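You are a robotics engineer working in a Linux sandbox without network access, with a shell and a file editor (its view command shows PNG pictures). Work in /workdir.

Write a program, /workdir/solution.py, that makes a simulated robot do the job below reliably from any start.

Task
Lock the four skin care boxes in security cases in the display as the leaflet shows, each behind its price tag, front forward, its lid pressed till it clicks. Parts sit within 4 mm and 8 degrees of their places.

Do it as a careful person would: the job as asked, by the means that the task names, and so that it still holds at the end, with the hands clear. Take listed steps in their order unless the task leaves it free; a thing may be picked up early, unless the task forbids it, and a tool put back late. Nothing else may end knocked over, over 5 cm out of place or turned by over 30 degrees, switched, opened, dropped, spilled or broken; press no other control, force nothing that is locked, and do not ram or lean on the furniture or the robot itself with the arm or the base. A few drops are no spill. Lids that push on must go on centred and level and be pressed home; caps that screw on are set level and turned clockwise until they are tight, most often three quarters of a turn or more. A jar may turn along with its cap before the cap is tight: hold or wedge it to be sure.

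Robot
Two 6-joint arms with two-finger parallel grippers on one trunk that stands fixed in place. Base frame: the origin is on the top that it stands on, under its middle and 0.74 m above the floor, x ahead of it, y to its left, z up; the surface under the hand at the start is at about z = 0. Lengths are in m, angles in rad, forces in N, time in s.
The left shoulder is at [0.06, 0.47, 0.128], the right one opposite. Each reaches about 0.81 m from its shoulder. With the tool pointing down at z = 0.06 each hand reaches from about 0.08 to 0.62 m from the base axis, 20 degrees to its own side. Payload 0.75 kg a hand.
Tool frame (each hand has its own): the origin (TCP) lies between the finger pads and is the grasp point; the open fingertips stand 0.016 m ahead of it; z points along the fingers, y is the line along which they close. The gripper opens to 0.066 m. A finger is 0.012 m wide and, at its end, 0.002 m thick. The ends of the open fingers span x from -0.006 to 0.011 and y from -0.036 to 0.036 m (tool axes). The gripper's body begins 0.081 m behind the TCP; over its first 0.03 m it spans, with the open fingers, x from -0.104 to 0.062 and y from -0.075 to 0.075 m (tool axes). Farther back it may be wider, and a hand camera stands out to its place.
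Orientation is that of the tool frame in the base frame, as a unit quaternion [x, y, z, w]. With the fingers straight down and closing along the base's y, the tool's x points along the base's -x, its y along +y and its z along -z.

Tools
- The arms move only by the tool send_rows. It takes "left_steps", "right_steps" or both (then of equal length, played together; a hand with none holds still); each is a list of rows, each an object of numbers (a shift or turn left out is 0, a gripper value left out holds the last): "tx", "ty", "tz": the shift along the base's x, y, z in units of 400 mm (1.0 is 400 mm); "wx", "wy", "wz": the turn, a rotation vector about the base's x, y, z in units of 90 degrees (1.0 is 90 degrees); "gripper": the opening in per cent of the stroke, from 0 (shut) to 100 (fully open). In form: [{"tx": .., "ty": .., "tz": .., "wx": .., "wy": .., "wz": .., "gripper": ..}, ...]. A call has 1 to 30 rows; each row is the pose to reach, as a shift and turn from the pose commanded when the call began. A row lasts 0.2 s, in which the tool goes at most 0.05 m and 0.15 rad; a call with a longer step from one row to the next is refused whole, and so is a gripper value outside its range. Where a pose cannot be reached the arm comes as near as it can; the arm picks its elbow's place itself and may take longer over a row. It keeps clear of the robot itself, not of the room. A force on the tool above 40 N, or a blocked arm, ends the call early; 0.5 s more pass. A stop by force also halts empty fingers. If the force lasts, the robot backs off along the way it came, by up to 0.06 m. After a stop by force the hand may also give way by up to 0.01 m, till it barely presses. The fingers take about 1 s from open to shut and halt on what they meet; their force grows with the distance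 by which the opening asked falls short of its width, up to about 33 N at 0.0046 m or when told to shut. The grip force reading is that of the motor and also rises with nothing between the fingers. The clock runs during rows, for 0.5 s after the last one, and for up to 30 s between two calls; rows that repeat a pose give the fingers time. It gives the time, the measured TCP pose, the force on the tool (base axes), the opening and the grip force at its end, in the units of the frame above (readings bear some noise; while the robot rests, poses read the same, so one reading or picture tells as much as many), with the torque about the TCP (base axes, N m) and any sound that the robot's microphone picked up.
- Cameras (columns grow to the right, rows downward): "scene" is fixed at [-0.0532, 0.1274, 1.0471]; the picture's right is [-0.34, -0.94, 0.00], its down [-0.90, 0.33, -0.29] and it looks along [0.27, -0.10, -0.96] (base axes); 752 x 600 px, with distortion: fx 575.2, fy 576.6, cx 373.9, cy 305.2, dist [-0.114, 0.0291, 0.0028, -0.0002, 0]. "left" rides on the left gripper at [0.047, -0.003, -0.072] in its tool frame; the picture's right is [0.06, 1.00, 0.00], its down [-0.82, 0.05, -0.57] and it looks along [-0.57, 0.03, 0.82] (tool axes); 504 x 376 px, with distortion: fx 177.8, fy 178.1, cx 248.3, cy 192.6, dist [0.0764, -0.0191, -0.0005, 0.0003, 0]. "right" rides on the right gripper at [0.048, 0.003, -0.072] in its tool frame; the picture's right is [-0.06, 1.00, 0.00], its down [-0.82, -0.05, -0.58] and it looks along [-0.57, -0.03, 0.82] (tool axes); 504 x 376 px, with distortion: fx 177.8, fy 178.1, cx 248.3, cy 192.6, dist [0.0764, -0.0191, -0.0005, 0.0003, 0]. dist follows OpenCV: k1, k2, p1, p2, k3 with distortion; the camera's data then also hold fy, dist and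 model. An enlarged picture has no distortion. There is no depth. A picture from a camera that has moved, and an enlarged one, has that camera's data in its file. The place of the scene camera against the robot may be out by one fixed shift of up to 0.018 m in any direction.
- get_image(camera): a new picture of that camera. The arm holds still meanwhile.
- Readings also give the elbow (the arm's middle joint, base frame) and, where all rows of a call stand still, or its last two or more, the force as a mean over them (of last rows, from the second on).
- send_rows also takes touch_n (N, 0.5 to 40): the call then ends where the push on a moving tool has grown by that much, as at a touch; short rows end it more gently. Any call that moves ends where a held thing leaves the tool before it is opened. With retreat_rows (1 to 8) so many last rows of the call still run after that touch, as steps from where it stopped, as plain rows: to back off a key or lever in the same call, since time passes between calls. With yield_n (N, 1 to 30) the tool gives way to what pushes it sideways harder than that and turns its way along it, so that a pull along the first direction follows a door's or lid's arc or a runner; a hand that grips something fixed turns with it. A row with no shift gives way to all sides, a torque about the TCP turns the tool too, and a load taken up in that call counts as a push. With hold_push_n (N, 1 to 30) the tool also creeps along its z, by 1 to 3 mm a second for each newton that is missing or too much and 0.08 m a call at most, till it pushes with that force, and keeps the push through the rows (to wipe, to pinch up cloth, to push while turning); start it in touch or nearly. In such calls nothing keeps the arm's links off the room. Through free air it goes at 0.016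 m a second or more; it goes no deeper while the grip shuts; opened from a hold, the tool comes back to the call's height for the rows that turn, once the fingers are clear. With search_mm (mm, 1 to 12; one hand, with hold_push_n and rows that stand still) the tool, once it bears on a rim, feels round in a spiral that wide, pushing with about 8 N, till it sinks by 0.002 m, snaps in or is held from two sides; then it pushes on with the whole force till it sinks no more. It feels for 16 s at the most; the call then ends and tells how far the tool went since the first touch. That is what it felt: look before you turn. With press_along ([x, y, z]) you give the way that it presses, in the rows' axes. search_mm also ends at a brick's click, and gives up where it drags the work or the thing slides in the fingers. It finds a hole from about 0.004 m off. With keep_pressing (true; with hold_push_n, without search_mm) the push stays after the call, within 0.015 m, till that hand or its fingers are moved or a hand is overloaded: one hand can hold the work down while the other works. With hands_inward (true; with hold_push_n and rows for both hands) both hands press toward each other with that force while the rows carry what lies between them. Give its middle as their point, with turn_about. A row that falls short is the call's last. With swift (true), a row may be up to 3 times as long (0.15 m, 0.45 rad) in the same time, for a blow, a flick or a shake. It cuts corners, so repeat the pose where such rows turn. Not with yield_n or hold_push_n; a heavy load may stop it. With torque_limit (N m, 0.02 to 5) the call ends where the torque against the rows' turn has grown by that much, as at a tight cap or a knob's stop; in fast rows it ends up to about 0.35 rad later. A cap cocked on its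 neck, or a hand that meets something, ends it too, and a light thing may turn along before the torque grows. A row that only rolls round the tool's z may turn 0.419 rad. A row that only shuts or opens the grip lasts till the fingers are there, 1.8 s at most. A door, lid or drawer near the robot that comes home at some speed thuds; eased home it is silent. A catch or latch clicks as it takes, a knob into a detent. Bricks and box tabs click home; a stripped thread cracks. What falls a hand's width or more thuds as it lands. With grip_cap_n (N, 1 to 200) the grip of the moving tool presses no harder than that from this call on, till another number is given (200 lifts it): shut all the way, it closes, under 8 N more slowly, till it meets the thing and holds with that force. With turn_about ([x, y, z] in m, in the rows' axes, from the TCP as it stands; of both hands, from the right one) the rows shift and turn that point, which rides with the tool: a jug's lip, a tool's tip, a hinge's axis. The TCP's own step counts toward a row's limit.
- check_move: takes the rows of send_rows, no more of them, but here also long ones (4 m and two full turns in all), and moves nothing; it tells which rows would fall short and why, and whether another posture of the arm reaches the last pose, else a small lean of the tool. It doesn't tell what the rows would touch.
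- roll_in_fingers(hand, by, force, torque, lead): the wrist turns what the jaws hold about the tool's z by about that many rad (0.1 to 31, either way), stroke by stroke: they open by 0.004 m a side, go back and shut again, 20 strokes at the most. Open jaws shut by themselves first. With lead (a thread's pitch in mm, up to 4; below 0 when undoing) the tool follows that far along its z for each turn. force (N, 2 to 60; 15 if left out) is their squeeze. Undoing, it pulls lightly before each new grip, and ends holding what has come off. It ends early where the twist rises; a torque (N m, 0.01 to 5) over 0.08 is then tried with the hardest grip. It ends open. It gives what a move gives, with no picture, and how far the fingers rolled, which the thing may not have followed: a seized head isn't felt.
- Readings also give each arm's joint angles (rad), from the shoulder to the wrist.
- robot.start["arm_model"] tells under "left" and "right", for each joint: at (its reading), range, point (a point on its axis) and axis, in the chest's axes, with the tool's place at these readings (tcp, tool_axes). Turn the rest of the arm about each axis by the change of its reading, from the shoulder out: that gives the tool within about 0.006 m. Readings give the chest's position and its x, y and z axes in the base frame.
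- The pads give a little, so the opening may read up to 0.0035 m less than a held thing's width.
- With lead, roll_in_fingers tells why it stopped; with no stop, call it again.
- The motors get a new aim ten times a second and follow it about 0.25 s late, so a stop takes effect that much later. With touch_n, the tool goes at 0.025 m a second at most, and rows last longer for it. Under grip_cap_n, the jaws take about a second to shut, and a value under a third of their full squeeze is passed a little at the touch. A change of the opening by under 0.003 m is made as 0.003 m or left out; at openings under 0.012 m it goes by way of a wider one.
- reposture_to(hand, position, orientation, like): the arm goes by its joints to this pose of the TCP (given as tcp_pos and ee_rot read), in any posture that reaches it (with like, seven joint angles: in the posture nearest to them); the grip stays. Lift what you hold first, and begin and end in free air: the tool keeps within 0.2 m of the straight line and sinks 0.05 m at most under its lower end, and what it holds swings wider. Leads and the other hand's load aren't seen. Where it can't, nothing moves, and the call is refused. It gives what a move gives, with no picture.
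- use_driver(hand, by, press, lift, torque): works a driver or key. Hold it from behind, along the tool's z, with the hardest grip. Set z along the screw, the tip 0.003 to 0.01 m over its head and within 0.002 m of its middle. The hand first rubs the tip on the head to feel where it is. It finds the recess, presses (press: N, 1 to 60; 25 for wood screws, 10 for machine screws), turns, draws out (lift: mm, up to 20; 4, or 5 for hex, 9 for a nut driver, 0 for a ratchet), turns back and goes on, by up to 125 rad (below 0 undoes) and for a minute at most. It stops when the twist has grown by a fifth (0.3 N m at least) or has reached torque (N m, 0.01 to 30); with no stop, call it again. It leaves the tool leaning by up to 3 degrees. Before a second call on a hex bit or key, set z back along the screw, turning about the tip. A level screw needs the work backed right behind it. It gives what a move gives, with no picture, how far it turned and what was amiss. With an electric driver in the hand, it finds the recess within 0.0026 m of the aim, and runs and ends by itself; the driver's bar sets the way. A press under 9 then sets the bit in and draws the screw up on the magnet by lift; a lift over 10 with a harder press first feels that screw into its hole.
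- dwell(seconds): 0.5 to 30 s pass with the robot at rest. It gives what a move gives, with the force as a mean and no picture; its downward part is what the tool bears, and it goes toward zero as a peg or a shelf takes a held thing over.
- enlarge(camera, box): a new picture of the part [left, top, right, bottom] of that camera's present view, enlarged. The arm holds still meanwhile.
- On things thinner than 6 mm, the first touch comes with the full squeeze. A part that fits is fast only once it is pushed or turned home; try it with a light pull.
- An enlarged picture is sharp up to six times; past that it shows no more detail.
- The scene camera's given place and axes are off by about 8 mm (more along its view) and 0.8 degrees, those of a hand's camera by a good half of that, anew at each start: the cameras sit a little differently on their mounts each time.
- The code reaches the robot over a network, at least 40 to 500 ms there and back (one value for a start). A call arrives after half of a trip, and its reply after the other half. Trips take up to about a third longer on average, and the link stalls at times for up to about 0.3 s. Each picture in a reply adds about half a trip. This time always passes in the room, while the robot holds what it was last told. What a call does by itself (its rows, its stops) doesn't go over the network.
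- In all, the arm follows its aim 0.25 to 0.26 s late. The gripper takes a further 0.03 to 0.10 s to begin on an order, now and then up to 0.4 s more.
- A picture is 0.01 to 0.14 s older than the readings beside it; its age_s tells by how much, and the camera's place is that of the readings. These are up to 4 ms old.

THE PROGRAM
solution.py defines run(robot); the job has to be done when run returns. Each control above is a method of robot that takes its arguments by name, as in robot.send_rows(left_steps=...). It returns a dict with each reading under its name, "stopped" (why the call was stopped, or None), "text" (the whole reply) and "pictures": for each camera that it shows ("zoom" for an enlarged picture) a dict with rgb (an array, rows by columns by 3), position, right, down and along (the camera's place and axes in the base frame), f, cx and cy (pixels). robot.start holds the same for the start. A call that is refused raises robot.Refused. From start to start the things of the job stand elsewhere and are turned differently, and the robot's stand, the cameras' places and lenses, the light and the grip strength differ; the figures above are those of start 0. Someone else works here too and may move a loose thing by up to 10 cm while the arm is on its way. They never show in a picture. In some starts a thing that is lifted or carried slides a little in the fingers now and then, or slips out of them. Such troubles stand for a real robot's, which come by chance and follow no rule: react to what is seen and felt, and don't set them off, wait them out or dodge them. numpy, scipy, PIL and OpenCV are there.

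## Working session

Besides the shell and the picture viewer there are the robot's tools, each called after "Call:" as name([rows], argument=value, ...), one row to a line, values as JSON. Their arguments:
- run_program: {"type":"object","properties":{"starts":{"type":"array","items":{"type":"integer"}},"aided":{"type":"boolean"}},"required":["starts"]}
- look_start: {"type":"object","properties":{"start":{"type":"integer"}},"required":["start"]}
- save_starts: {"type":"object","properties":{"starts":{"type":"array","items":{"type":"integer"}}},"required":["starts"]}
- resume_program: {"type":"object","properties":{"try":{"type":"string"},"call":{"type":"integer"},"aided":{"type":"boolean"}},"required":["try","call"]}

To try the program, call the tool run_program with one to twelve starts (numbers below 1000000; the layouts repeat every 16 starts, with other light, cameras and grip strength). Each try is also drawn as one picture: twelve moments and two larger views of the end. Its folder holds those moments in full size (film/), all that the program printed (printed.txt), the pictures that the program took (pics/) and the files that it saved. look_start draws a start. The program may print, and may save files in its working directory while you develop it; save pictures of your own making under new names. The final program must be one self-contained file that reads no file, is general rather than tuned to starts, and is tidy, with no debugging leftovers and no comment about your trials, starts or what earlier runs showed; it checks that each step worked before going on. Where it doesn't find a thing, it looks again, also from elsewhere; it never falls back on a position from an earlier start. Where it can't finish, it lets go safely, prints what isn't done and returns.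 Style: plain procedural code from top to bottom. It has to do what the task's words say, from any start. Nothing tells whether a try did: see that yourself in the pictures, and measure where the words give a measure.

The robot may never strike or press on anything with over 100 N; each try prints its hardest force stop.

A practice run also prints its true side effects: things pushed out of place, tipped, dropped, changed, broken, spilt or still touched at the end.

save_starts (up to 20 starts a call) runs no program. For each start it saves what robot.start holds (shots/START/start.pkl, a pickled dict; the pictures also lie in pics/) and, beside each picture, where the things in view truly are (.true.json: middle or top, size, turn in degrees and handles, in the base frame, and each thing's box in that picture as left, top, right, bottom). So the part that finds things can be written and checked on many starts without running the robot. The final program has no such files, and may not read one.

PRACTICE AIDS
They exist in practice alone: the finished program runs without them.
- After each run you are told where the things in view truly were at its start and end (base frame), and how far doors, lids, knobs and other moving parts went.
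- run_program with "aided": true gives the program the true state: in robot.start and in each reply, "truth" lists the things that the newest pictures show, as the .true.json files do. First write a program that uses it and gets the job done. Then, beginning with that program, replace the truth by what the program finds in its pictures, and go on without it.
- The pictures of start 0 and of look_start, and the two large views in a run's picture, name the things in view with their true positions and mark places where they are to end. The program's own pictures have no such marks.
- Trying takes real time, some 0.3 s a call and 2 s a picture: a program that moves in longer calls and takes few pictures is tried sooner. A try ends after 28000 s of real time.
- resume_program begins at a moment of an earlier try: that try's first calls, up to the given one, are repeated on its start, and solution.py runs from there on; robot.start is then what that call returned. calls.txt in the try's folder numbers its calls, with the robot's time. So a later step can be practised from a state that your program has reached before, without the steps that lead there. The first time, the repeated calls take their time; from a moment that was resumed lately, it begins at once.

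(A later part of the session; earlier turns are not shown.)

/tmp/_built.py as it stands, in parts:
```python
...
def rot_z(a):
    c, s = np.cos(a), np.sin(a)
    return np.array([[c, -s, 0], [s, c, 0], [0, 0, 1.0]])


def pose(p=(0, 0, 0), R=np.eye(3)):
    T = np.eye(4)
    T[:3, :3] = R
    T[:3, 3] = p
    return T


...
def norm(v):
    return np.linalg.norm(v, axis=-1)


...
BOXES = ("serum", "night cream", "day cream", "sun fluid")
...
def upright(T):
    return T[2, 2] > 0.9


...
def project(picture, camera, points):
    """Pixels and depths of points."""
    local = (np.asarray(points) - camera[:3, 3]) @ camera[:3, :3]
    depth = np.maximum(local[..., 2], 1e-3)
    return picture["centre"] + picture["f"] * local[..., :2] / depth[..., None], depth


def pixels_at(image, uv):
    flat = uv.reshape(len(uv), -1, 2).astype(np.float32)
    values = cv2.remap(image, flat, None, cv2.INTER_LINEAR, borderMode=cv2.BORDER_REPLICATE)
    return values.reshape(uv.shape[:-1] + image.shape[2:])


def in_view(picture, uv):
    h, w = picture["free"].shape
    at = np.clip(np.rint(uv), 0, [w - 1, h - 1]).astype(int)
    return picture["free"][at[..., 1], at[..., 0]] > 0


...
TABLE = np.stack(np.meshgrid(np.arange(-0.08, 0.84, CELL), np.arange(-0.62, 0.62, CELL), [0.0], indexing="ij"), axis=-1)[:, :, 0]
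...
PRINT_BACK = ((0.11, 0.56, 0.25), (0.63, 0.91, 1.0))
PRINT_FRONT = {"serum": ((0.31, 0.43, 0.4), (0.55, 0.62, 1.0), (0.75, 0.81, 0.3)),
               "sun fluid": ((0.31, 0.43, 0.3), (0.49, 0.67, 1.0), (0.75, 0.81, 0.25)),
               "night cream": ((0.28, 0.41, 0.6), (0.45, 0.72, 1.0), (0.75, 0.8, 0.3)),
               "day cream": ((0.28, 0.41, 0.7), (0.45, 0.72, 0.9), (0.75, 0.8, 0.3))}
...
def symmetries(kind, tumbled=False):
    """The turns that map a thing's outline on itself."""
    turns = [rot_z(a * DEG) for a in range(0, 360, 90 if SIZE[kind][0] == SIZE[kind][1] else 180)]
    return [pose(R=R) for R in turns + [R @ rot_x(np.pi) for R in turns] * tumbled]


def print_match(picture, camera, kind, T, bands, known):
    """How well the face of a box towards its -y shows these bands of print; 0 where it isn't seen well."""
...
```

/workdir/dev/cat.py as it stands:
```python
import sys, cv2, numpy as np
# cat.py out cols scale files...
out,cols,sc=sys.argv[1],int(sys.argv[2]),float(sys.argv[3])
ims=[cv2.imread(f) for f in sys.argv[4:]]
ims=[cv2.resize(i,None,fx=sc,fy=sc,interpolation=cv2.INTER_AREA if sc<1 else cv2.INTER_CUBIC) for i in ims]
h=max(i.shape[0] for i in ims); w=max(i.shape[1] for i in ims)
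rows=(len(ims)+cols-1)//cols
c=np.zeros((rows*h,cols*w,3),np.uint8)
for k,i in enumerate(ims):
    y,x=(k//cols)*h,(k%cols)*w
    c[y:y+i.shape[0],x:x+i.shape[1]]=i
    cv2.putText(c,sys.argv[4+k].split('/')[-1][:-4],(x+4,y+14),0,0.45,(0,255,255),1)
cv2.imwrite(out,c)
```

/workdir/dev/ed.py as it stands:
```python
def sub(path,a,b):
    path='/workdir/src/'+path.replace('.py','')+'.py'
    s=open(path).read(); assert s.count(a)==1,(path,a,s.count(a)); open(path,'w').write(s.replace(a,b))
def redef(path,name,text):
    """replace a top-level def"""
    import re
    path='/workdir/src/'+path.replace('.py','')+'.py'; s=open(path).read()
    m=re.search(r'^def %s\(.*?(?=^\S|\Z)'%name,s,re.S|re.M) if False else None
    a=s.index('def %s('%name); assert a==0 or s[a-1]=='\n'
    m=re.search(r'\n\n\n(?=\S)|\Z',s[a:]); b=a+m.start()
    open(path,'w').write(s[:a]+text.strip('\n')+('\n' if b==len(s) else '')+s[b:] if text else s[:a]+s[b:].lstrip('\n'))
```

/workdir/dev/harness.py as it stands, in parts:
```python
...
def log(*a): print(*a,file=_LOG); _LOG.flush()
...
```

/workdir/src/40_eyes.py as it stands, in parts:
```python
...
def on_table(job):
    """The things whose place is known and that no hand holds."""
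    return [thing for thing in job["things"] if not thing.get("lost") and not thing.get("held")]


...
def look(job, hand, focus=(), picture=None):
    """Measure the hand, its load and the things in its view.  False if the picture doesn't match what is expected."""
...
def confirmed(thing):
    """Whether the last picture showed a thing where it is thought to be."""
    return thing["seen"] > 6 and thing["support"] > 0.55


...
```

Call:
run_program(starts=[115,113,218,223,279,356,235,299,330,207,243,264], aided=true)

```text
start 115: the program ran to its end; ended at 709 s after 538 calls; force stops 0; side effects: none; picture: runs/034_start115/film.png
truly, at the start (base frame, m): tall security case middle [0.382, 0.409, 0.043], turned -82.0 degrees; serum box middle [0.158, -0.129, 0.049], turned -108.0 degrees; wide security case middle [0.369, 0.293, 0.025], turned 111.0 degrees; night cream box middle [0.45, -0.223, 0.031], turned -44.0 degrees; wide security case middle [0.365, -0.004, 0.025], turned -28.0 degrees; day cream box middle [0.402, 0.184, 0.031], turned -128.0 degrees; tall security case middle [0.232, -0.199, 0.043], turned -113.0 degrees; sun fluid box middle [0.395, 0.477, 0.049], turned -102.0 degrees; tall lock lid middle [0.168, 0.185, 0.017], turned -76.0 degrees; wide lock lid middle [0.22, 0.42, 0.017], turned -75.0 degrees; wide lock lid middle [0.14, -0.279, 0.017], turned -102.0 degrees; tall lock lid middle [0.283, -0.363, 0.017], turned -80.0 degrees; security case leaflet middle [0.584, 0.141, 0.133], turned -88.0 degrees
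truly, at the end (base frame, m): tall security case middle [0.264, 0.177, 0.051], turned -90.0 degrees; serum box middle [0.265, 0.176, 0.061], turned 0.0 degrees; wide security case middle [0.264, 0.104, 0.033], turned -90.0 degrees; night cream box middle [0.265, 0.105, 0.043], turned -91.0 degrees; wide security case middle [0.264, 0.016, 0.033], turned -90.0 degrees; day cream box middle [0.263, 0.015, 0.043], turned -91.0 degrees; tall security case middle [0.264, -0.058, 0.051], turned -180.0 degrees; sun fluid box middle [0.264, -0.057, 0.061], turned 179.0 degrees; tall lock lid middle [0.264, 0.177, 0.103], turned -90.0 degrees; wide lock lid middle [0.264, 0.104, 0.067], turned 90.0 degrees; wide lock lid middle [0.264, 0.016, 0.067], turned 90.0 degrees; tall lock lid middle [0.264, -0.058, 0.103], turned -90.0 degrees
All four boxes are locked in their cases.
1 troubles ['the left arm fell short: out of reach']

start 113: the program ran to its end; ended at 525 s after 462 calls; force stops 0; side effects: none; picture: runs/034_start113/film.png
truly, at the start (base frame, m): tall security case middle [0.339, 0.383, 0.043], turned 133.0 degrees; serum box middle [0.115, -0.245, 0.049], turned -80.0 degrees; wide security case middle [0.407, 0.199, 0.025], turned -114.0 degrees; night cream box middle [0.299, -0.35, 0.031], turned -92.0 degrees; wide security case middle [0.328, -0.074, 0.025], turned -75.0 degrees; day cream box middle [0.33, 0.059, 0.031], turned -172.0 degrees; tall security case middle [0.223, -0.211, 0.043], turned -120.0 degrees; sun fluid box middle [0.395, 0.309, 0.049], turned -42.0 degrees; tall lock lid middle [0.302, 0.136, 0.017], turned -81.0 degrees; wide lock lid middle [0.117, 0.225, 0.017], turned -99.0 degrees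; wide lock lid middle [0.077, -0.326, 0.017], turned -71.0 degrees; tall lock lid middle [0.279, -0.44, 0.017], turned 43.0 degrees; security case leaflet middle [0.537, -0.127, 0.133], turned -71.0 degrees; shelf divider middle [0.285, -0.85, 0.037], turned -90.0 degrees
truly, at the end (base frame, m): tall security case middle [0.215, 0.128, 0.051], turned -90.0 degrees; serum box middle [0.214, 0.128, 0.061], turned -90.0 degrees; wide security case middle [0.215, -0.033, 0.033], turned 90.0 degrees; night cream box middle [0.214, 0.054, 0.043], turned -90.0 degrees; wide security case middle [0.215, 0.053, 0.033], turned -90.0 degrees; day cream box middle [0.215, -0.032, 0.043], turned -90.0 degrees; tall security case middle [0.215, -0.108, 0.051], turned 0.0 degrees; sun fluid box middle [0.216, -0.107, 0.061], turned -89.0 degrees; tall lock lid middle [0.215, 0.128, 0.103], turned 0.0 degrees; wide lock lid middle [0.215, 0.053, 0.067], turned 90.0 degrees; wide lock lid middle [0.215, -0.033, 0.067], turned -90.0 degrees; tall lock lid middle [0.215, -0.108, 0.103], turned -90.0 degrees; shelf divider middle [0.285, -0.85, 0.037], turned -90.0 degrees; shelf divider middle [0.285, -0.892, 0.037], turned -90.0 degrees; shelf divider middle [0.285, -0.934, 0.037], turned -90.0 degrees; shelf ticket middle [0.21, -1.022, 0.03], turned -90.0 degrees
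All four boxes are locked in their cases.
1 troubles ['the right arm fell short: out of reach']

start 218: the program ran to its end; ended at 510 s after 527 calls; force stops 0; side effects: none; picture: runs/034_start218/film.png
truly, at the start (base frame, m): tall security case middle [0.301, 0.38, 0.043], turned -60.0 degrees; serum box middle [0.094, -0.137, 0.049], turned -152.0 degrees; wide security case middle [0.33, 0.212, 0.025], turned -1.0 degrees; night cream box middle [0.351, -0.337, 0.031], turned 85.0 degrees; wide security case middle [0.319, -0.086, 0.025], turned -61.0 degrees; day cream box middle [0.311, 0.094, 0.031], turned 128.0 degrees; tall security case middle [0.272, -0.235, 0.043], turned -100.0 degrees; sun fluid box middle [0.369, 0.318, 0.049], turned -123.0 degrees; tall lock lid middle [0.225, 0.25, 0.017], turned -89.0 degrees; wide lock lid middle [0.222, 0.382, 0.017], turned -76.0 degrees; wide lock lid middle [0.12, -0.276, 0.017], turned -112.0 degrees; tall lock lid middle [0.252, -0.305, 0.017], turned -4.0 degrees; security case leaflet middle [0.504, 0.017, 0.133], turned -94.0 degrees
truly, at the end (base frame, m): tall security case middle [0.215, 0.127, 0.051], turned -91.0 degrees; serum box middle [0.215, 0.126, 0.061], turned -90.0 degrees; wide security case middle [0.215, 0.054, 0.033], turned 90.0 degrees; night cream box middle [0.215, 0.054, 0.043], turned -90.0 degrees; wide security case middle [0.215, -0.035, 0.033], turned -90.0 degrees; day cream box middle [0.215, -0.035, 0.043], turned -90.0 degrees; tall security case middle [0.215, -0.108, 0.051], turned -180.0 degrees; sun fluid box middle [0.216, -0.108, 0.061], turned -91.0 degrees; tall lock lid middle [0.215, 0.127, 0.103], turned 179.0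 degrees; wide lock lid middle [0.215, 0.054, 0.067], turned 90.0 degrees; wide lock lid middle [0.215, -0.035, 0.067], turned -90.0 degrees; tall lock lid middle [0.215, -0.108, 0.103], turned -90.0 degrees; shelf divider middle [0.285, -0.85, 0.037], turned -90.0 degrees; shelf divider middle [0.285, -0.892, 0.037], turned -90.0 degrees; shelf divider middle [0.285, -0.934, 0.037], turned -90.0 degrees; shelf ticket middle [0.21, -1.022, 0.03], turned -90.0 degrees
All four boxes are locked in their cases.
1 troubles ['the wide case is not seen where it was']

start 223: the program ran to its end; ended at 651 s after 467 calls; force stops 0; side effects: none; picture: runs/034_start223/film.png
truly, at the start (base frame, m): tall security case middle [0.467, 0.302, 0.043], turned -45.0 degrees; serum box middle [0.219, -0.17, 0.049], turned -69.0 degrees; wide security case middle [0.461, 0.217, 0.025], turned -100.0 degrees; night cream box middle [0.408, -0.298, 0.031], turned -90.0 degrees; wide security case middle [0.386, -0.065, 0.025], turned -93.0 degrees; day cream box middle [0.384, 0.15, 0.031], turned -111.0 degrees; tall security case middle [0.333, -0.2, 0.043], turned -112.0 degrees; sun fluid box middle [0.451, 0.467, 0.049], turned -52.0 degrees; tall lock lid middle [0.172, 0.27, 0.017], turned -89.0 degrees; wide lock lid middle [0.233, 0.428, 0.017], turned -160.0 degrees; wide lock lid middle [0.175, -0.319, 0.017], turned -57.0 degrees; tall lock lid middle [0.219, -0.415, 0.017], turned -101.0 degrees; security case leaflet middle [0.553, -0.063, 0.133], turned -88.0 degrees
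truly, at the end (base frame, m): tall security case middle [0.265, 0.177, 0.051], turned -180.0 degrees; serum box middle [0.264, 0.176, 0.061], turned -90.0 degrees; wide security case middle [0.265, 0.104, 0.033], turned 90.0 degrees; night cream box middle [0.264, 0.105, 0.043], turned -90.0 degrees; wide security case middle [0.264, 0.015, 0.033], turned -90.0 degrees; day cream box middle [0.264, 0.015, 0.043], turned -90.0 degrees; tall security case middle [0.265, -0.058, 0.051], turned -180.0 degrees; sun fluid box middle [0.264, -0.057, 0.061], turned -90.0 degrees; tall lock lid middle [0.265, 0.177, 0.103], turned 90.0 degrees; wide lock lid middle [0.265, 0.104, 0.067], turned 90.0 degrees; wide lock lid middle [0.264, 0.015, 0.067], turned 90.0 degrees; tall lock lid middle [0.265, -0.058, 0.103], turned -180.0 degrees
All four boxes are locked in their cases.
0 troubles []

start 279: the program ran to its end; ended at 444 s after 323 calls; force stops 0; side effects: none; picture: runs/034_start279/film.png
truly, at the start (base frame, m): tall security case middle [0.359, 0.42, 0.043], turned -54.0 degrees; serum box middle [0.171, -0.152, 0.049], turned 128.0 degrees; wide security case middle [0.346, 0.31, 0.025], turned -94.0 degrees; night cream box middle [0.327, -0.279, 0.031], turned -97.0 degrees; wide security case middle [0.361, -0.072, 0.025], turned -119.0 degrees; day cream box middle [0.385, 0.14, 0.031], turned -92.0 degrees; tall security case middle [0.377, -0.178, 0.043], turned -94.0 degrees; sun fluid box middle [0.329, 0.489, 0.049], turned -89.0 degrees; tall lock lid middle [0.125, 0.249, 0.017], turned -94.0 degrees; wide lock lid middle [0.267, 0.389, 0.017], turned -87.0 degrees; wide lock lid middle [0.165, -0.28, 0.017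], turned -86.0 degrees; tall lock lid middle [0.419, -0.346, 0.017], turned -81.0 degrees; security case leaflet middle [0.589, 0.034, 0.133], turned -109.0 degrees
truly, at the end (base frame, m): tall security case middle [0.264, 0.177, 0.051], turned -90.0 degrees; serum box middle [0.263, 0.177, 0.061], turned -90.0 degrees; wide security case middle [0.266, 0.104, 0.033], turned 90.0 degrees; night cream box middle [0.267, 0.103, 0.043], turned -90.0 degrees; wide security case middle [0.265, 0.017, 0.033], turned -90.0 degrees; day cream box middle [0.265, 0.017, 0.043], turned -90.0 degrees; tall security case middle [0.266, -0.056, 0.051], turned -90.0 degrees; sun fluid box middle [0.265, -0.055, 0.061], turned -90.0 degrees; tall lock lid middle [0.264, 0.177, 0.103], turned -90.0 degrees; wide lock lid middle [0.266, 0.104, 0.067], turned 90.0 degrees; wide lock lid middle [0.265, 0.017, 0.067], turned 90.0 degrees; tall lock lid middle [0.266, -0.056, 0.103], turned -90.0 degrees; shelf ticket middle [0.26, -0.972, 0.03], turned -90.0 degrees; shelf ticket middle [0.31, -0.972, 0.03], turned -90.0 degrees; shelf divider middle [0.335, -0.884, 0.037], turned -90.0 degrees; shelf divider middle [0.335, -0.842, 0.037], turned -90.0 degrees
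All four boxes are locked in their cases.
0 troubles []

start 356: the program ran to its end; ended at 534 s after 349 calls; force stops 0; side effects: none; picture: runs/034_start356/film.png
truly, at the start (base frame, m): tall security case middle [0.468, 0.249, 0.043], turned -58.0 degrees; serum box middle [0.181, -0.131, 0.049], turned -88.0 degrees; wide security case middle [0.373, 0.218, 0.025], turned -86.0 degrees; night cream box middle [0.336, -0.33, 0.031], turned -67.0 degrees; wide security case middle [0.378, -0.079, 0.025], turned 6.0 degrees; day cream box middle [0.369, 0.09, 0.031], turned -98.0 degrees; tall security case middle [0.328, -0.228, 0.043], turned -97.0 degrees; sun fluid box middle [0.314, 0.474, 0.049], turned -92.0 degrees; tall lock lid middle [0.228, 0.274, 0.017], turned -48.0 degrees; wide lock lid middle [0.14, 0.287, 0.017], turned -67.0 degrees; wide lock lid middle [0.138, -0.249, 0.017], turned -55.0 degrees; tall lock lid middle [0.248, -0.335, 0.017], turned 44.0 degrees; security case leaflet middle [0.606, -0.025, 0.133], turned -72.0 degrees
truly, at the end (base frame, m): tall security case middle [0.265, 0.127, 0.051], turned 0.0 degrees; serum box middle [0.265, 0.128, 0.061], turned -90.0 degrees; wide security case middle [0.265, 0.055, 0.033], turned -91.0 degrees; night cream box middle [0.266, 0.054, 0.043], turned -91.0 degrees; wide security case middle [0.264, -0.035, 0.033], turned 90.0 degrees; day cream box middle [0.264, -0.034, 0.043], turned -90.0 degrees; tall security case middle [0.265, -0.106, 0.051], turned 0.0 degrees; sun fluid box middle [0.266, -0.106, 0.061], turned -90.0 degrees; tall lock lid middle [0.265, 0.127, 0.103], turned 0.0 degrees; wide lock lid middle [0.265, 0.055, 0.067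], turned -91.0 degrees; wide lock lid middle [0.264, -0.035, 0.067], turned -90.0 degrees; tall lock lid middle [0.265, -0.106, 0.103], turned -180.0 degrees; shelf divider middle [0.335, -0.85, 0.037], turned -90.0 degrees; shelf divider middle [0.335, -0.892, 0.037], turned -90.0 degrees; hair mask jar middle [0.12, 1.14, 0.025], turned -90.0 degrees; shelf divider middle [0.335, -0.934, 0.037], turned -90.0 degrees
All four boxes are locked in their cases.
1 troubles ['the left arm fell short: stopped in row 17 (left hand): the ']

start 235: the program ran to its end; ended at 484 s after 404 calls; force stops 0; side effects: none; picture: runs/034_start235/film.png
truly, at the start (base frame, m): tall security case middle [0.317, 0.291, 0.043], turned -87.0 degrees; serum box middle [0.094, -0.238, 0.049], turned -74.0 degrees; wide security case middle [0.32, 0.211, 0.025], turned 22.0 degrees; night cream box middle [0.272, -0.31, 0.031], turned -90.0 degrees; wide security case middle [0.307, -0.113, 0.025], turned -99.0 degrees; day cream box middle [0.321, 0.074, 0.031], turned 39.0 degrees; tall security case middle [0.329, -0.199, 0.043], turned -68.0 degrees; sun fluid box middle [0.324, 0.414, 0.049], turned -87.0 degrees; tall lock lid middle [0.064, 0.16, 0.017], turned 98.0 degrees; wide lock lid middle [0.24, 0.402, 0.017], turned -105.0 degrees; wide lock lid middle [0.191, -0.278, 0.017], turned -53.0 degrees; tall lock lid middle [0.302, -0.417, 0.017], turned -144.0 degrees; security case leaflet middle [0.52, -0.06, 0.133], turned -91.0 degrees
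truly, at the end (base frame, m): tall security case middle [0.216, 0.127, 0.051], turned 90.0 degrees; serum box middle [0.216, 0.126, 0.061], turned -89.0 degrees; wide security case middle [0.215, -0.034, 0.033], turned -90.0 degrees; night cream box middle [0.214, 0.053, 0.043], turned -90.0 degrees; wide security case middle [0.215, 0.054, 0.033], turned -90.0 degrees; day cream box middle [0.215, -0.034, 0.043], turned -90.0 degrees; tall security case middle [0.215, -0.108, 0.051], turned -180.0 degrees; sun fluid box middle [0.214, -0.107, 0.061], turned -90.0 degrees; tall lock lid middle [0.216, 0.127, 0.103], turned 90.0 degrees; wide lock lid middle [0.215, 0.054, 0.067], turned 90.0 degrees; wide lock lid middle [0.215, -0.034, 0.067], turned -90.0 degrees; tall lock lid middle [0.215, -0.108, 0.103], turned -180.0 degrees
All four boxes are locked in their cases.
0 troubles []

start 299: the program ran to its end; ended at 482 s after 428 calls; force stops 0; side effects: none; picture: runs/034_start299/film.png
truly, at the start (base frame, m): tall security case middle [0.318, 0.291, 0.043], turned -87.0 degrees; serum box middle [0.094, -0.238, 0.049], turned -74.0 degrees; wide security case middle [0.32, 0.211, 0.025], turned 22.0 degrees; night cream box middle [0.272, -0.31, 0.031], turned -90.0 degrees; wide security case middle [0.307, -0.114, 0.025], turned -99.0 degrees; day cream box middle [0.321, 0.074, 0.031], turned 39.0 degrees; tall security case middle [0.329, -0.199, 0.043], turned -68.0 degrees; sun fluid box middle [0.324, 0.414, 0.049], turned -87.0 degrees; tall lock lid middle [0.064, 0.16, 0.017], turned 98.0 degrees; wide lock lid middle [0.24, 0.402, 0.017], turned -105.0 degrees; wide lock lid middle [0.191, -0.278, 0.017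], turned -53.0 degrees; tall lock lid middle [0.301, -0.417, 0.017], turned -144.0 degrees; security case leaflet middle [0.52, -0.06, 0.133], turned -91.0 degrees
truly, at the end (base frame, m): tall security case middle [0.215, 0.127, 0.051], turned -90.0 degrees; serum box middle [0.215, 0.126, 0.061], turned -90.0 degrees; wide security case middle [0.215, -0.035, 0.033], turned -90.0 degrees; night cream box middle [0.214, 0.053, 0.043], turned -90.0 degrees; wide security case middle [0.215, 0.054, 0.033], turned -90.0 degrees; day cream box middle [0.215, -0.034, 0.043], turned -90.0 degrees; tall security case middle [0.215, -0.108, 0.051], turned -180.0 degrees; sun fluid box middle [0.214, -0.107, 0.061], turned -90.0 degrees; tall lock lid middle [0.215, 0.127, 0.103], turned 89.0 degrees; wide lock lid middle [0.215, 0.054, 0.067], turned 90.0 degrees; wide lock lid middle [0.215, -0.035, 0.067], turned -90.0 degrees; tall lock lid middle [0.215, -0.108, 0.103], turned 91.0 degrees; shelf ticket middle [0.21, -1.022, 0.03], turned -90.0 degrees; shelf divider middle [0.285, -0.85, 0.037], turned -90.0 degrees; shelf divider middle [0.285, -0.892, 0.037], turned -90.0 degrees; shelf divider middle [0.285, -0.934, 0.037], turned -90.0 degrees
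All four boxes are locked in their cases.
1 troubles ['the left arm fell short: stopped in row 24 (left hand): the ']

start 330: the program ran to its end; ended at 546 s after 566 calls; force stops 0; side effects: none; picture: runs/034_start330/film.png
truly, at the start (base frame, m): tall security case middle [0.301, 0.38, 0.043], turned -60.0 degrees; serum box middle [0.094, -0.137, 0.049], turned -152.0 degrees; wide security case middle [0.33, 0.213, 0.025], turned -1.0 degrees; night cream box middle [0.351, -0.337, 0.031], turned 85.0 degrees; wide security case middle [0.319, -0.086, 0.025], turned -61.0 degrees; day cream box middle [0.311, 0.094, 0.031], turned 128.0 degrees; tall security case middle [0.272, -0.234, 0.043], turned -100.0 degrees; sun fluid box middle [0.369, 0.318, 0.049], turned -123.0 degrees; tall lock lid middle [0.225, 0.25, 0.017], turned -89.0 degrees; wide lock lid middle [0.222, 0.383, 0.017], turned -76.0 degrees; wide lock lid middle [0.12, -0.276, 0.017], turned -112.0 degrees; tall lock lid middle [0.252, -0.305, 0.017], turned -4.0 degrees; security case leaflet middle [0.504, 0.017, 0.133], turned -94.0 degrees
truly, at the end (base frame, m): tall security case middle [0.215, 0.127, 0.051], turned -90.0 degrees; serum box middle [0.214, 0.126, 0.061], turned -90.0 degrees; wide security case middle [0.214, 0.054, 0.033], turned 90.0 degrees; night cream box middle [0.214, 0.055, 0.043], turned -90.0 degrees; wide security case middle [0.215, -0.034, 0.033], turned -91.0 degrees; day cream box middle [0.214, -0.034, 0.043], turned -91.0 degrees; tall security case middle [0.214, -0.108, 0.051], turned -180.0 degrees; sun fluid box middle [0.213, -0.107, 0.061], turned -90.0 degrees; tall lock lid middle [0.215, 0.127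, 0.103], turned -180.0 degrees; wide lock lid middle [0.214, 0.054, 0.067], turned 90.0 degrees; wide lock lid middle [0.215, -0.034, 0.067], turned -91.0 degrees; tall lock lid middle [0.214, -0.108, 0.103], turned -90.0 degrees; shelf ticket middle [0.21, -1.022, 0.03], turned -90.0 degrees; shelf divider middle [0.285, -0.85, 0.037], turned -90.0 degrees; shelf divider middle [0.285, -0.892, 0.037], turned -90.0 degrees; shelf divider middle [0.285, -0.934, 0.037], turned -90.0 degrees
All four boxes are locked in their cases.
1 troubles ['the wide lid is not seen where it was set down']

start 207: the program ran to its end; ended at 473 s after 486 calls; force stops 0; side effects: none; picture: runs/034_start207/film.png
truly, at the start (base frame, m): tall security case middle [0.467, 0.302, 0.043], turned -45.0 degrees; serum box middle [0.219, -0.17, 0.049], turned -69.0 degrees; wide security case middle [0.461, 0.217, 0.025], turned -100.0 degrees; night cream box middle [0.408, -0.298, 0.031], turned -90.0 degrees; wide security case middle [0.386, -0.065, 0.025], turned -93.0 degrees; day cream box middle [0.384, 0.15, 0.031], turned -111.0 degrees; tall security case middle [0.333, -0.2, 0.043], turned -112.0 degrees; sun fluid box middle [0.451, 0.467, 0.049], turned -52.0 degrees; tall lock lid middle [0.172, 0.27, 0.017], turned -89.0 degrees; wide lock lid middle [0.233, 0.428, 0.017], turned -160.0 degrees; wide lock lid middle [0.175, -0.319, 0.017], turned -57.0 degrees; tall lock lid middle [0.219, -0.415, 0.017], turned -101.0 degrees; security case leaflet middle [0.553, -0.063, 0.133], turned -88.0 degrees
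truly, at the end (base frame, m): tall security case middle [0.265, 0.177, 0.051], turned -90.0 degrees; serum box middle [0.264, 0.176, 0.061], turned -90.0 degrees; wide security case middle [0.265, 0.104, 0.033], turned 90.0 degrees; night cream box middle [0.265, 0.104, 0.043], turned -91.0 degrees; wide security case middle [0.266, 0.017, 0.033], turned -90.0 degrees; day cream box middle [0.265, 0.018, 0.043], turned -90.0 degrees; tall security case middle [0.265, -0.057, 0.051], turned 179.0 degrees; sun fluid box middle [0.264, -0.056, 0.061], turned -91.0 degrees; tall lock lid middle [0.265, 0.177, 0.103], turned 90.0 degrees; wide lock lid middle [0.265, 0.104, 0.067], turned 89.0 degrees; wide lock lid middle [0.266, 0.017, 0.067], turned -90.0 degrees; tall lock lid middle [0.265, -0.057, 0.103], turned 179.0 degrees; shelf ticket middle [0.26, -0.972, 0.03], turned -90.0 degrees; shelf ticket middle [0.31, -0.972, 0.03], turned -90.0 degrees; shelf divider middle [0.335, -0.884, 0.037], turned -90.0 degrees; shelf divider middle [0.335, -0.842, 0.037], turned -90.0 degrees
All four boxes are locked in their cases.
1 troubles ['the wide lid is not seen where it was']

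start 243: the program ran to its end; ended at 504 s after 424 calls; force stops 0; side effects: none; picture: runs/034_start243/film.png
truly, at the start (base frame, m): tall security case middle [0.382, 0.409, 0.043], turned -82.0 degrees; serum box middle [0.158, -0.129, 0.049], turned -108.0 degrees; wide security case middle [0.369, 0.293, 0.025], turned 111.0 degrees; night cream box middle [0.45, -0.223, 0.031], turned -44.0 degrees; wide security case middle [0.365, -0.004, 0.025], turned -28.0 degrees; day cream box middle [0.402, 0.184, 0.031], turned -128.0 degrees; tall security case middle [0.232, -0.199, 0.043], turned -113.0 degrees; sun fluid box middle [0.395, 0.477, 0.049], turned -102.0 degrees; tall lock lid middle [0.168, 0.185, 0.017], turned -76.0 degrees; wide lock lid middle [0.22, 0.42, 0.017], turned -75.0 degrees; wide lock lid middle [0.14, -0.279, 0.017], turned -102.0 degrees; tall lock lid middle [0.283, -0.363, 0.017], turned -80.0 degrees; security case leaflet middle [0.584, 0.141, 0.133], turned -88.0 degrees
truly, at the end (base frame, m): tall security case middle [0.265, 0.178, 0.051], turned 90.0 degrees; serum box middle [0.265, 0.178, 0.061], turned -91.0 degrees; wide security case middle [0.266, 0.017, 0.033], turned 90.0 degrees; night cream box middle [0.264, 0.105, 0.043], turned -90.0 degrees; wide security case middle [0.265, 0.105, 0.033], turned -90.0 degrees; tall security case middle [0.265, -0.056, 0.051], turned 0.0 degrees; sun fluid box middle [0.264, -0.055, 0.061], turned -90.0 degrees; tall lock lid middle [0.265, 0.178, 0.103], turned -180.0 degrees; wide lock lid middle [0.265, 0.105, 0.067], turned -90.0 degrees; wide lock lid middle [0.266, 0.017, 0.067], turned -90.0 degrees; tall lock lid middle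 [0.265, -0.056, 0.103], turned 90.0 degrees; shelf divider middle [0.335, -0.8, 0.037], turned -90.0 degrees; shelf divider middle [0.335, -0.842, 0.037], turned -90.0 degrees; shelf divider middle [0.335, -0.884, 0.037], turned -90.0 degrees; shelf ticket middle [0.26, -0.972, 0.03], turned -90.0 degrees; shelf ticket middle [0.31, -0.972, 0.03], turned -90.0 degrees
All four boxes are locked in their cases.
1 troubles ['the left arm fell short: stopped in row 5 (left hand): the h']

start 264: the program ran to its end; ended at 553 s after 368 calls; force stops 0; side effects: none; picture: runs/034_start264/film.png
truly, at the start (base frame, m): tall security case middle [0.334, 0.414, 0.043], turned -83.0 degrees; serum box middle [0.292, -0.213, 0.049], turned -82.0 degrees; wide security case middle [0.345, 0.315, 0.025], turned -106.0 degrees; night cream box middle [0.415, -0.283, 0.031], turned -86.0 degrees; wide security case middle [0.379, -0.039, 0.025], turned 44.0 degrees; day cream box middle [0.348, 0.09, 0.031], turned -91.0 degrees; tall security case middle [0.417, -0.196, 0.043], turned 154.0 degrees; sun fluid box middle [0.397, 0.464, 0.049], turned 128.0 degrees; tall lock lid middle [0.266, 0.315, 0.017], turned -91.0 degrees; wide lock lid middle [0.144, 0.294, 0.017], turned 66.0 degrees; wide lock lid middle [0.123, -0.157, 0.017], turned -84.0 degrees; tall lock lid middle [0.327, -0.279, 0.017], turned -100.0 degrees; security case leaflet middle [0.594, 0.172, 0.133], turned -71.0 degrees
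truly, at the end (base frame, m): tall security case middle [0.265, 0.178, 0.051], turned 180.0 degrees; serum box middle [0.264, 0.177, 0.061], turned -90.0 degrees; wide security case middle [0.265, 0.104, 0.033], turned 90.0 degrees; night cream box middle [0.266, 0.103, 0.043], turned -90.0 degrees; wide security case middle [0.265, 0.015, 0.033], turned -90.0 degrees; day cream box middle [0.264, 0.014, 0.043], turned -90.0 degrees; tall security case middle [0.265, -0.058, 0.051], turned 0.0 degrees; sun fluid box middle [0.266, -0.057, 0.061], turned -90.0 degrees; tall lock lid middle [0.265, 0.178, 0.103], turned -180.0 degrees; wide lock lid middle [0.265, 0.104, 0.067], turned 90.0 degrees; wide lock lid middle [0.265, 0.015, 0.067], turned 90.0 degrees; tall lock lid middle [0.265, -0.058, 0.103], turned -180.0 degrees
All four boxes are locked in their cases.
0 troubles []
```

```bash
cd /workdir; grep -v "^  L0\|^  L1" runs/034_start115/log.txt | cut -c1-220 | head -120
```

```text
FIRST s(159,-128,49) nc(453,-224,31) dc(405,182,31) sf(397,474,49) ['display', 'tall lid', 'tall lid', 'wide lid', 'wide lid', 'tall case', 'tall case', 'wide case', 'wide case']
VISIT #9 [0.32 0.1  0.  ]
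  FOUND display [0.266 0.057 0.013] m0.73 z13 t0  slot None
  FOUND tall lid [0.169 0.182 0.017] m0.94 z17 t0 err[ 1 -3  0]/0 slot None
  FOUND wide case [ 0.366 -0.009  0.025] m0.93 z25 t0 err[ 1 -5  0]/0 slot None
  FOUND wide case [0.371 0.293 0.025] m0.84 z25 t0 err[2 0 0]/0 slot None
VISIT #12 [0.266 0.057 0.013]
VISIT #14 [0.169 0.182 0.017]
VISIT #16 [ 0.366 -0.009  0.025]
VISIT #21 [0.371 0.293 0.025]
VISIT #26 [0.42 0.28 0.  ]
VISIT #28 [0.26 0.34 0.  ]
  FOUND wide lid [0.221 0.42  0.017] m0.95 z17 t0 err[1 0 0]/0 slot None
  FOUND tall case [0.385 0.409 0.043] m0.84 z43 t0 err[3 0 0]/0 slot None
VISIT #30 [0.221 0.42  0.017]
VISIT #32 [0.385 0.409 0.043]
VISIT #34 [0.25 0.5  0.  ]
VISIT #36 [0.14 0.15 0.  ]
VISIT #38 [ 0.32 -0.1   0.  ]
  FOUND tall lid [ 0.283 -0.367  0.017] m1.00 z17 t0 err[ 0 -4  0]/0 slot None
VISIT #43 [ 0.283 -0.367  0.017]
VISIT #46 [ 0.42 -0.28  0.  ]
  FOUND wide lid [ 0.137 -0.282  0.017] m0.99 z17 t0 err[-3 -3  0]/0 slot None
  FOUND tall case [ 0.231 -0.201  0.043] m0.84 z43 t0 err[-1 -2  0]/0 slot None
VISIT #48 [ 0.137 -0.282  0.017]
VISIT #51 [ 0.231 -0.201  0.043]
PICK #55 t=142 wide case [ 0.366 -0.008  0.026] right tilt 0 cost 1.4 slot 2 
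  gripped 47.4 force 33
  PUT slot 2 [  0.3   0.3   0.0 |-0.00  0.00 -0.06]
PICK #75 t=172 wide case [0.372 0.291 0.025] left tilt -0 cost 1.3 slot 1 
  gripped 47.4 force 33
  PUT slot 1 [ -0.7   0.7   0.1 |-0.00 -0.00 -0.11]
PICK #95 t=214 tall case [0.385 0.408 0.043] left tilt 0 cost 0.0 slot 0 
  gripped 41.3 force 33
  PUT slot 0 [  0.4  -0.6   0.0 |-0.00  0.00 -0.11]
PICK #110 t=237 tall case [ 0.234 -0.204  0.044] right tilt -0 cost 0.0 slot 3 
  gripped 41.3 force 33
  PUT slot 3 [  0.4   0.7  -0.0 |-0.00  0.00  0.26]
PICK #131 t=275 day cream [0.405 0.181 0.03 ] left tilt -0 cost 0.0 slot 2 read
  gripped 39.4 force 33
  PUT slot 2 [ -0.6  -1.5  -0.1 | 0.00  0.00 -0.55]
PICK #151 t=314 night cream [ 0.452 -0.228  0.03 ] right tilt -18 cost 1.3 slot 1 read
  gripped 39.4 force 33
  PUT slot 1 [ -0.2   0.6  -0.0 | 0.00  0.00 -0.88]
PICK #177 t=359 sun fluid [0.399 0.478 0.049] left tilt -18 cost 0.9 slot 3 read
  gripped 33.3 force 33
  PUT slot 3 [  0.3   1.9  -0.1 |-0.00  0.00 -0.26]
PICK #194 t=398 serum [ 0.158 -0.133  0.049] left tilt -19 cost 1.4 slot 0 read
  gripped 33.3 force 34
  PUT slot 0 [  0.4  -0.6   0.0 | 0.00 -0.00 -0.02]
PICK #269 t=423 wide lid [ 0.139 -0.283  0.017] right tilt 0 cost 0.0 slot 2 read
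  gripped 53.4 force 33
   #298 t=489 send_rows   heard: snap
  PRESS [ 6 -1 25]* [-4  0  2]
  PUT slot 2 [ -0.0  -0.1   0.0 | 0.00 -0.00 -0.21]
PICK #328 t=493 tall lid [ 0.282 -0.37   0.017] right tilt -0 cost 0.0 slot 3 read
  gripped 47.4 force 33
   #346 t=528 send_rows   heard: snap
  PRESS [ 2  0 21]* [-4 -1  0]
  PUT slot 3 [ -0.2  -0.0  -0.0 | 0.00 -0.00 -0.12]
PICK #370 t=532 tall lid [0.169 0.181 0.017] left tilt 0 cost 0.3 slot 0 read
  gripped 47.4 force 33
   #395 t=585 send_rows   heard: snap
  PRESS [ 1 -1 22]* [-3  1  7]
  PUT slot 0 [ -0.3  -0.6   0.0 | 0.00 -0.00 -0.05]
PICK #413 t=589 wide lid [0.222 0.418 0.018] left tilt -0 cost 1.8 slot 1 read
   #417 t=606 send_rows   left hand out of reach, approached as far as the arm can: row 2 (row 2: the arm would meet the robot's body; short by 0.012 m and 0.0 rad)
  TROUBLE the left arm fell short: out of reach
SURVEY #423 0.1s s(266,173,61) nc(265,101,43) dc(264,12,43) sf(266,-59,61) d(266,57,13) tl(266,173,103) wc(265,12,33) wc(266,101,33) wl(222,418,18) tc(267,173,51) tl(265,-61,103) wl(265,12,67) tc(265,-60,51) []
PICK #485 t=615 wide lid [0.222 0.418 0.018] left tilt 27 cost 6.9 DETOUR [0.3   0.4   0.017] read
  gripped 53.4 force 33
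  PUT slot None [ -0.1   1.0   0.0 | 0.00 -0.00  0.23]
PICK #506 t=654 wide lid [0.3   0.401 0.017] left tilt -0 cost 0.0 slot 1 read
  gripped 53.4 force 33
   #528 t=694 send_rows   heard: snap
  PRESS [ 3  1 22] [ 1  0 27]* [0 1 1]
  PUT slot 1 [ -0.2   0.4   0.0 | 0.00 -0.00 -0.17]
SURVEY #538 0.1s s(266,173,61) nc(265,101,43) dc(264,12,43) sf(266,-59,61) d(266,57,13) tl(266,174,103) wc(265,12,33) wc(266,101,33) wl(266,101,67) tc(267,173,51) tl(265,-61,103) wl(265,13,67) tc(265,-60,51) []
```

```bash
cd /workdir; ls runs/034_start115/pics | grep png | head -14 | tr '\n' ' '; python dev/cat.py view/a.png 3 0.85 $(ls runs/034_start115/pics/*scene.png | sed -n 2p) $(ls runs/034_start115/pics/*zoom.png | head -5); cat runs/034_start115/pics/$(ls runs/034_start115/pics | grep scene.json | head -1)
```

```text
000_left.png 000_right.png 000_scene.png 006_scene.png 007_zoom.png 008_zoom.png 010_zoom.png 011_zoom.png 015_left.png 018_left.png 020_left.png 027_right.png 034_left.png 037_left.png {"position": [-0.2195, -1.2547, 1.0877], "right": [0.9419, -0.336, 0.0], "down": [-0.1964, -0.5506, -0.8113], "along": [0.2726, 0.7641, -0.5846], "f": 731.6, "cx": 373.9, "cy": 305.2, "fy": 733.4, "dist": [-0.114, 0.0291, 0.0028, -0.0002, 0], "model": "radial", "age_s": 0.063}
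```

View /workdir/view/a.png

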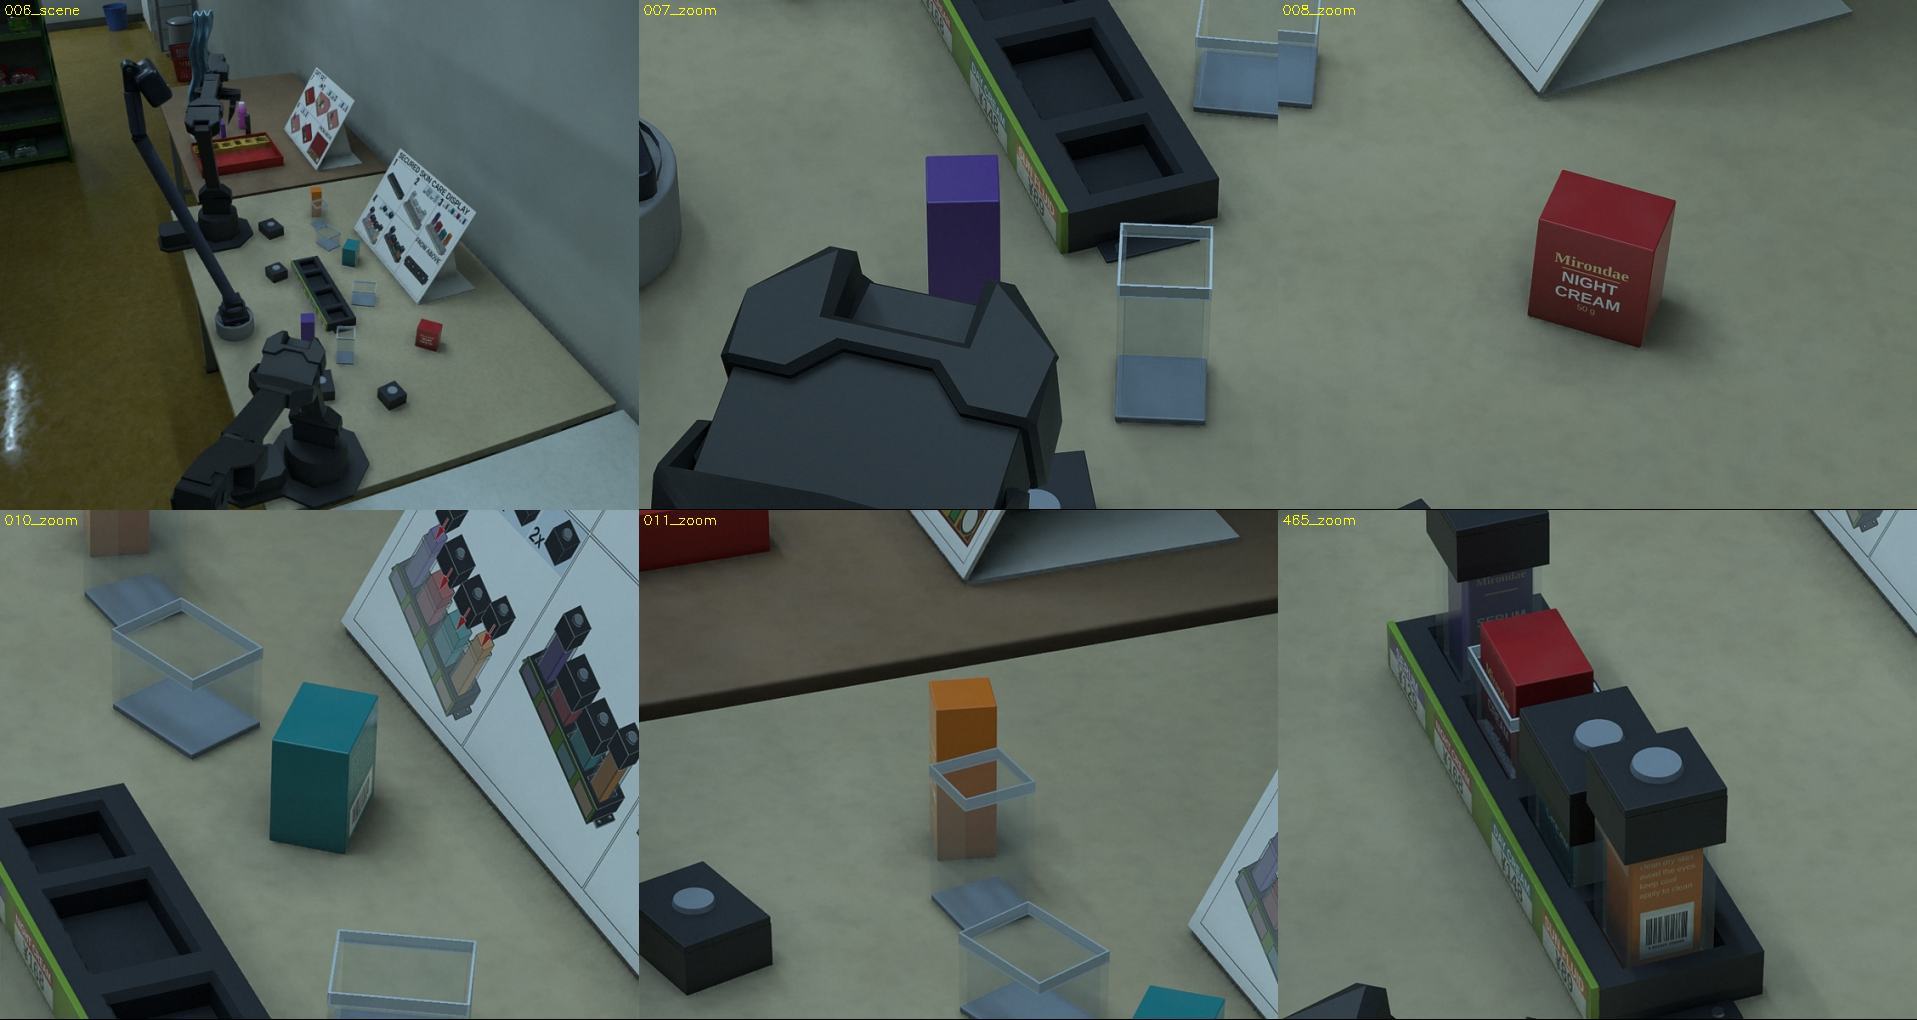

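```bash
cd /workdir; export OMP_NUM_THREADS=1; python - <<'EOF'
import sys; sys.path.insert(0,'dev')
from ed import *
redef('25_search','table_colour','''
def table_colour(picture, camera):
    """The commonest colour where the table should show, dark ones left aside."""
    uv, depth = project(picture, camera, TABLE[25:140:4, 35:-35:4])
    colours = np.log(np.maximum(pixels_at(picture["rgb"], uv)[in_view(picture, uv) & (depth > 0.02)], 1))
    if len(colours) < 20:
        return np.array([130.0, 118.0, 96.0])
    light = colours.mean(axis=1, keepdims=True)
    marks = np.c_[(colours - light) / 0.05, light / 0.3][light[:, 0] > np.percentile(light, 80) - 0.9]
    near = norm(marks[:, None] - marks) < 1
    middle = np.median(marks[near[near.sum(axis=1).argmax()]], axis=0)
    return np.exp(middle[:3] * 0.05 + middle[3] * 0.3)
''')
EOF
cat > dev/rd1.py <<'EOF'
# single reads of box fronts in hand pictures against the truth
import sys; sys.path.insert(0,'/workdir/dev')
from o1 import *
def scores_of(P,cam,t,others):
    poses=[t['pose']@S for S in symmetries(t['kind'])]
    sc=np.array([print_match(P,cam,t['kind'],T,PRINT_FRONT[t['kind']],others)+print_match(P,cam,t['kind'],T@pose(R=rot_z(np.pi)),PRINT_BACK,others) for T in poses])
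    return poses,sc
def one(r):
    out=[]; s=int(r.split('start')[-1])
    for f in sorted(glob.glob(r+'/looks/*.pkl'))[:70]:
        st,hand,P,focus,truth=pickle.load(open(f,'rb')); job=pickle.loads(st); P=dict(P,rgb=P['rgb'].astype(np.float32))
        if not truth or not any(t['kind'] in BOXES and t.get('slot') is None and not t.get('held') for t in job['things']): continue
        if not look(job,hand,[job['things'][i] for i in focus],picture=P): continue
        P,cam=job[hand]['picture'],job[hand]['eye']['pose']; known=on_table(job)+[t for t in job['things'] if t.get('held')]
        for t in on_table(job):
            if t['kind'] in BOXES and t.get('slot') is None and confirmed(t) and upright(t['pose']):
                u=[u for u in truth if u['name']==t['kind']+' box' and norm(t['pose'][:3,3]-u['centre'])<0.012 and u.get('tilt',0)<5]
                if u: out.append((f,t['kind'],dict(P,rgb=P['rgb'].astype(np.float16)),cam,t,[o for o in known if o is not t],u[0]['yaw']))
    pickle.dump(out,open('/tmp/rd_%s.pkl'%r.split('/')[-1],'wb')); return len(out)
if __name__=='__main__':
    cv2.setNumThreads(1)
    with mp.Pool(2) as p: print(p.map(one,sorted(glob.glob('/workdir/runs/'+sys.argv[1]))))
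EOF
python dev/rd1.py '034_*'; python dev/o7.py '034_*' | cut -c1-170; ls runs | cut -c1-3 | uniq | tr '\n' ' '; df -h /tmp | tail -1
```

```text
[66, 79, 80, 86, 66, 67, 72, 87, 98, 69, 81, 75]
113 el37 n12 mean[1. 1.] max3 D[216.  10.] L1 miss ['s'] false [] zooms 0/7 5s leaf[(-19, -6, 1.0)]
115 el36 n6 mean[ 1. -0.] max3 DNone L1 miss ['tc', 'wc', 'wc', 'dc', 'sf', 'wl', 'd'] false [] zooms 7/9 4s leaf[(-18, -2, 0.99)]
207 el36 n11 mean[ 2. -1.] max5 D[267.  60.] L0 miss ['wc', 'wc'] false [] zooms 4/8 5s leaf[]
218 el34 n10 mean[1. 1.] max4 D[215.  11.] L1 miss ['tc', 'wc', 'tl'] false [] zooms 0/7 3s leaf[(-18, 3, 0.86)]
223 el19 n10 mean[2. 1.] max7 D[266.  62.] L1 miss ['tc', 'wc', 'wc'] false [] zooms 9/10 6s leaf[(-17, 0, 0.79)]
235 el37 n10 mean[ 1. -1.] max2 D[216.  10.] L1 miss ['nc', 'dc', 'tl'] false [] zooms 0/6 3s leaf[(-19, -1, 0.94)]
243 el78 n12 mean[ 0. -0.] max1 D[265.  60.] L1 miss ['wc'] false [] zooms 3/6 4s leaf[(-19, -1, 0.88)]
264 el41 n10 mean[ 1. -0.] max3 D[266.  59.] L1 miss ['tc', 'wc', 'wc'] false [] zooms 3/7 4s leaf[(-17, -6, 0.82)]
279 el34 n9 mean[ 0. -1.] max3 DNone L1 miss ['tc', 'wc', 'wc', 'd'] false [] zooms 2/7 4s leaf[(-18, 5, 0.92)]
299 el24 n9 mean[ 1. -0.] max4 D[216.  10.] L1 miss ['wc', 'tl', 'wl', 'tl'] false [] zooms 3/9 5s leaf[(-18, -1, 0.97)]
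330 el24 n10 mean[ 1. -0.] max2 D[216.  11.] L1 miss ['tc', 'wc', 'wl'] false [] zooms 6/10 5s leaf[(-19, 1, 0.88)]
356 el29 n8 mean[0. 1.] max2 D[265.  10.] L1 miss ['tc', 's', 'wc', 'nc', 'tc'] false [] zooms 0/9 4s leaf[(-18, -5, 1.0)]
002 003 004 005 006 007 008 009 010 011 012 013 014 015 016 017 018 019 020 021 022 023 024 033 034 /dev/vda        252G   18G   64G  22% /
```

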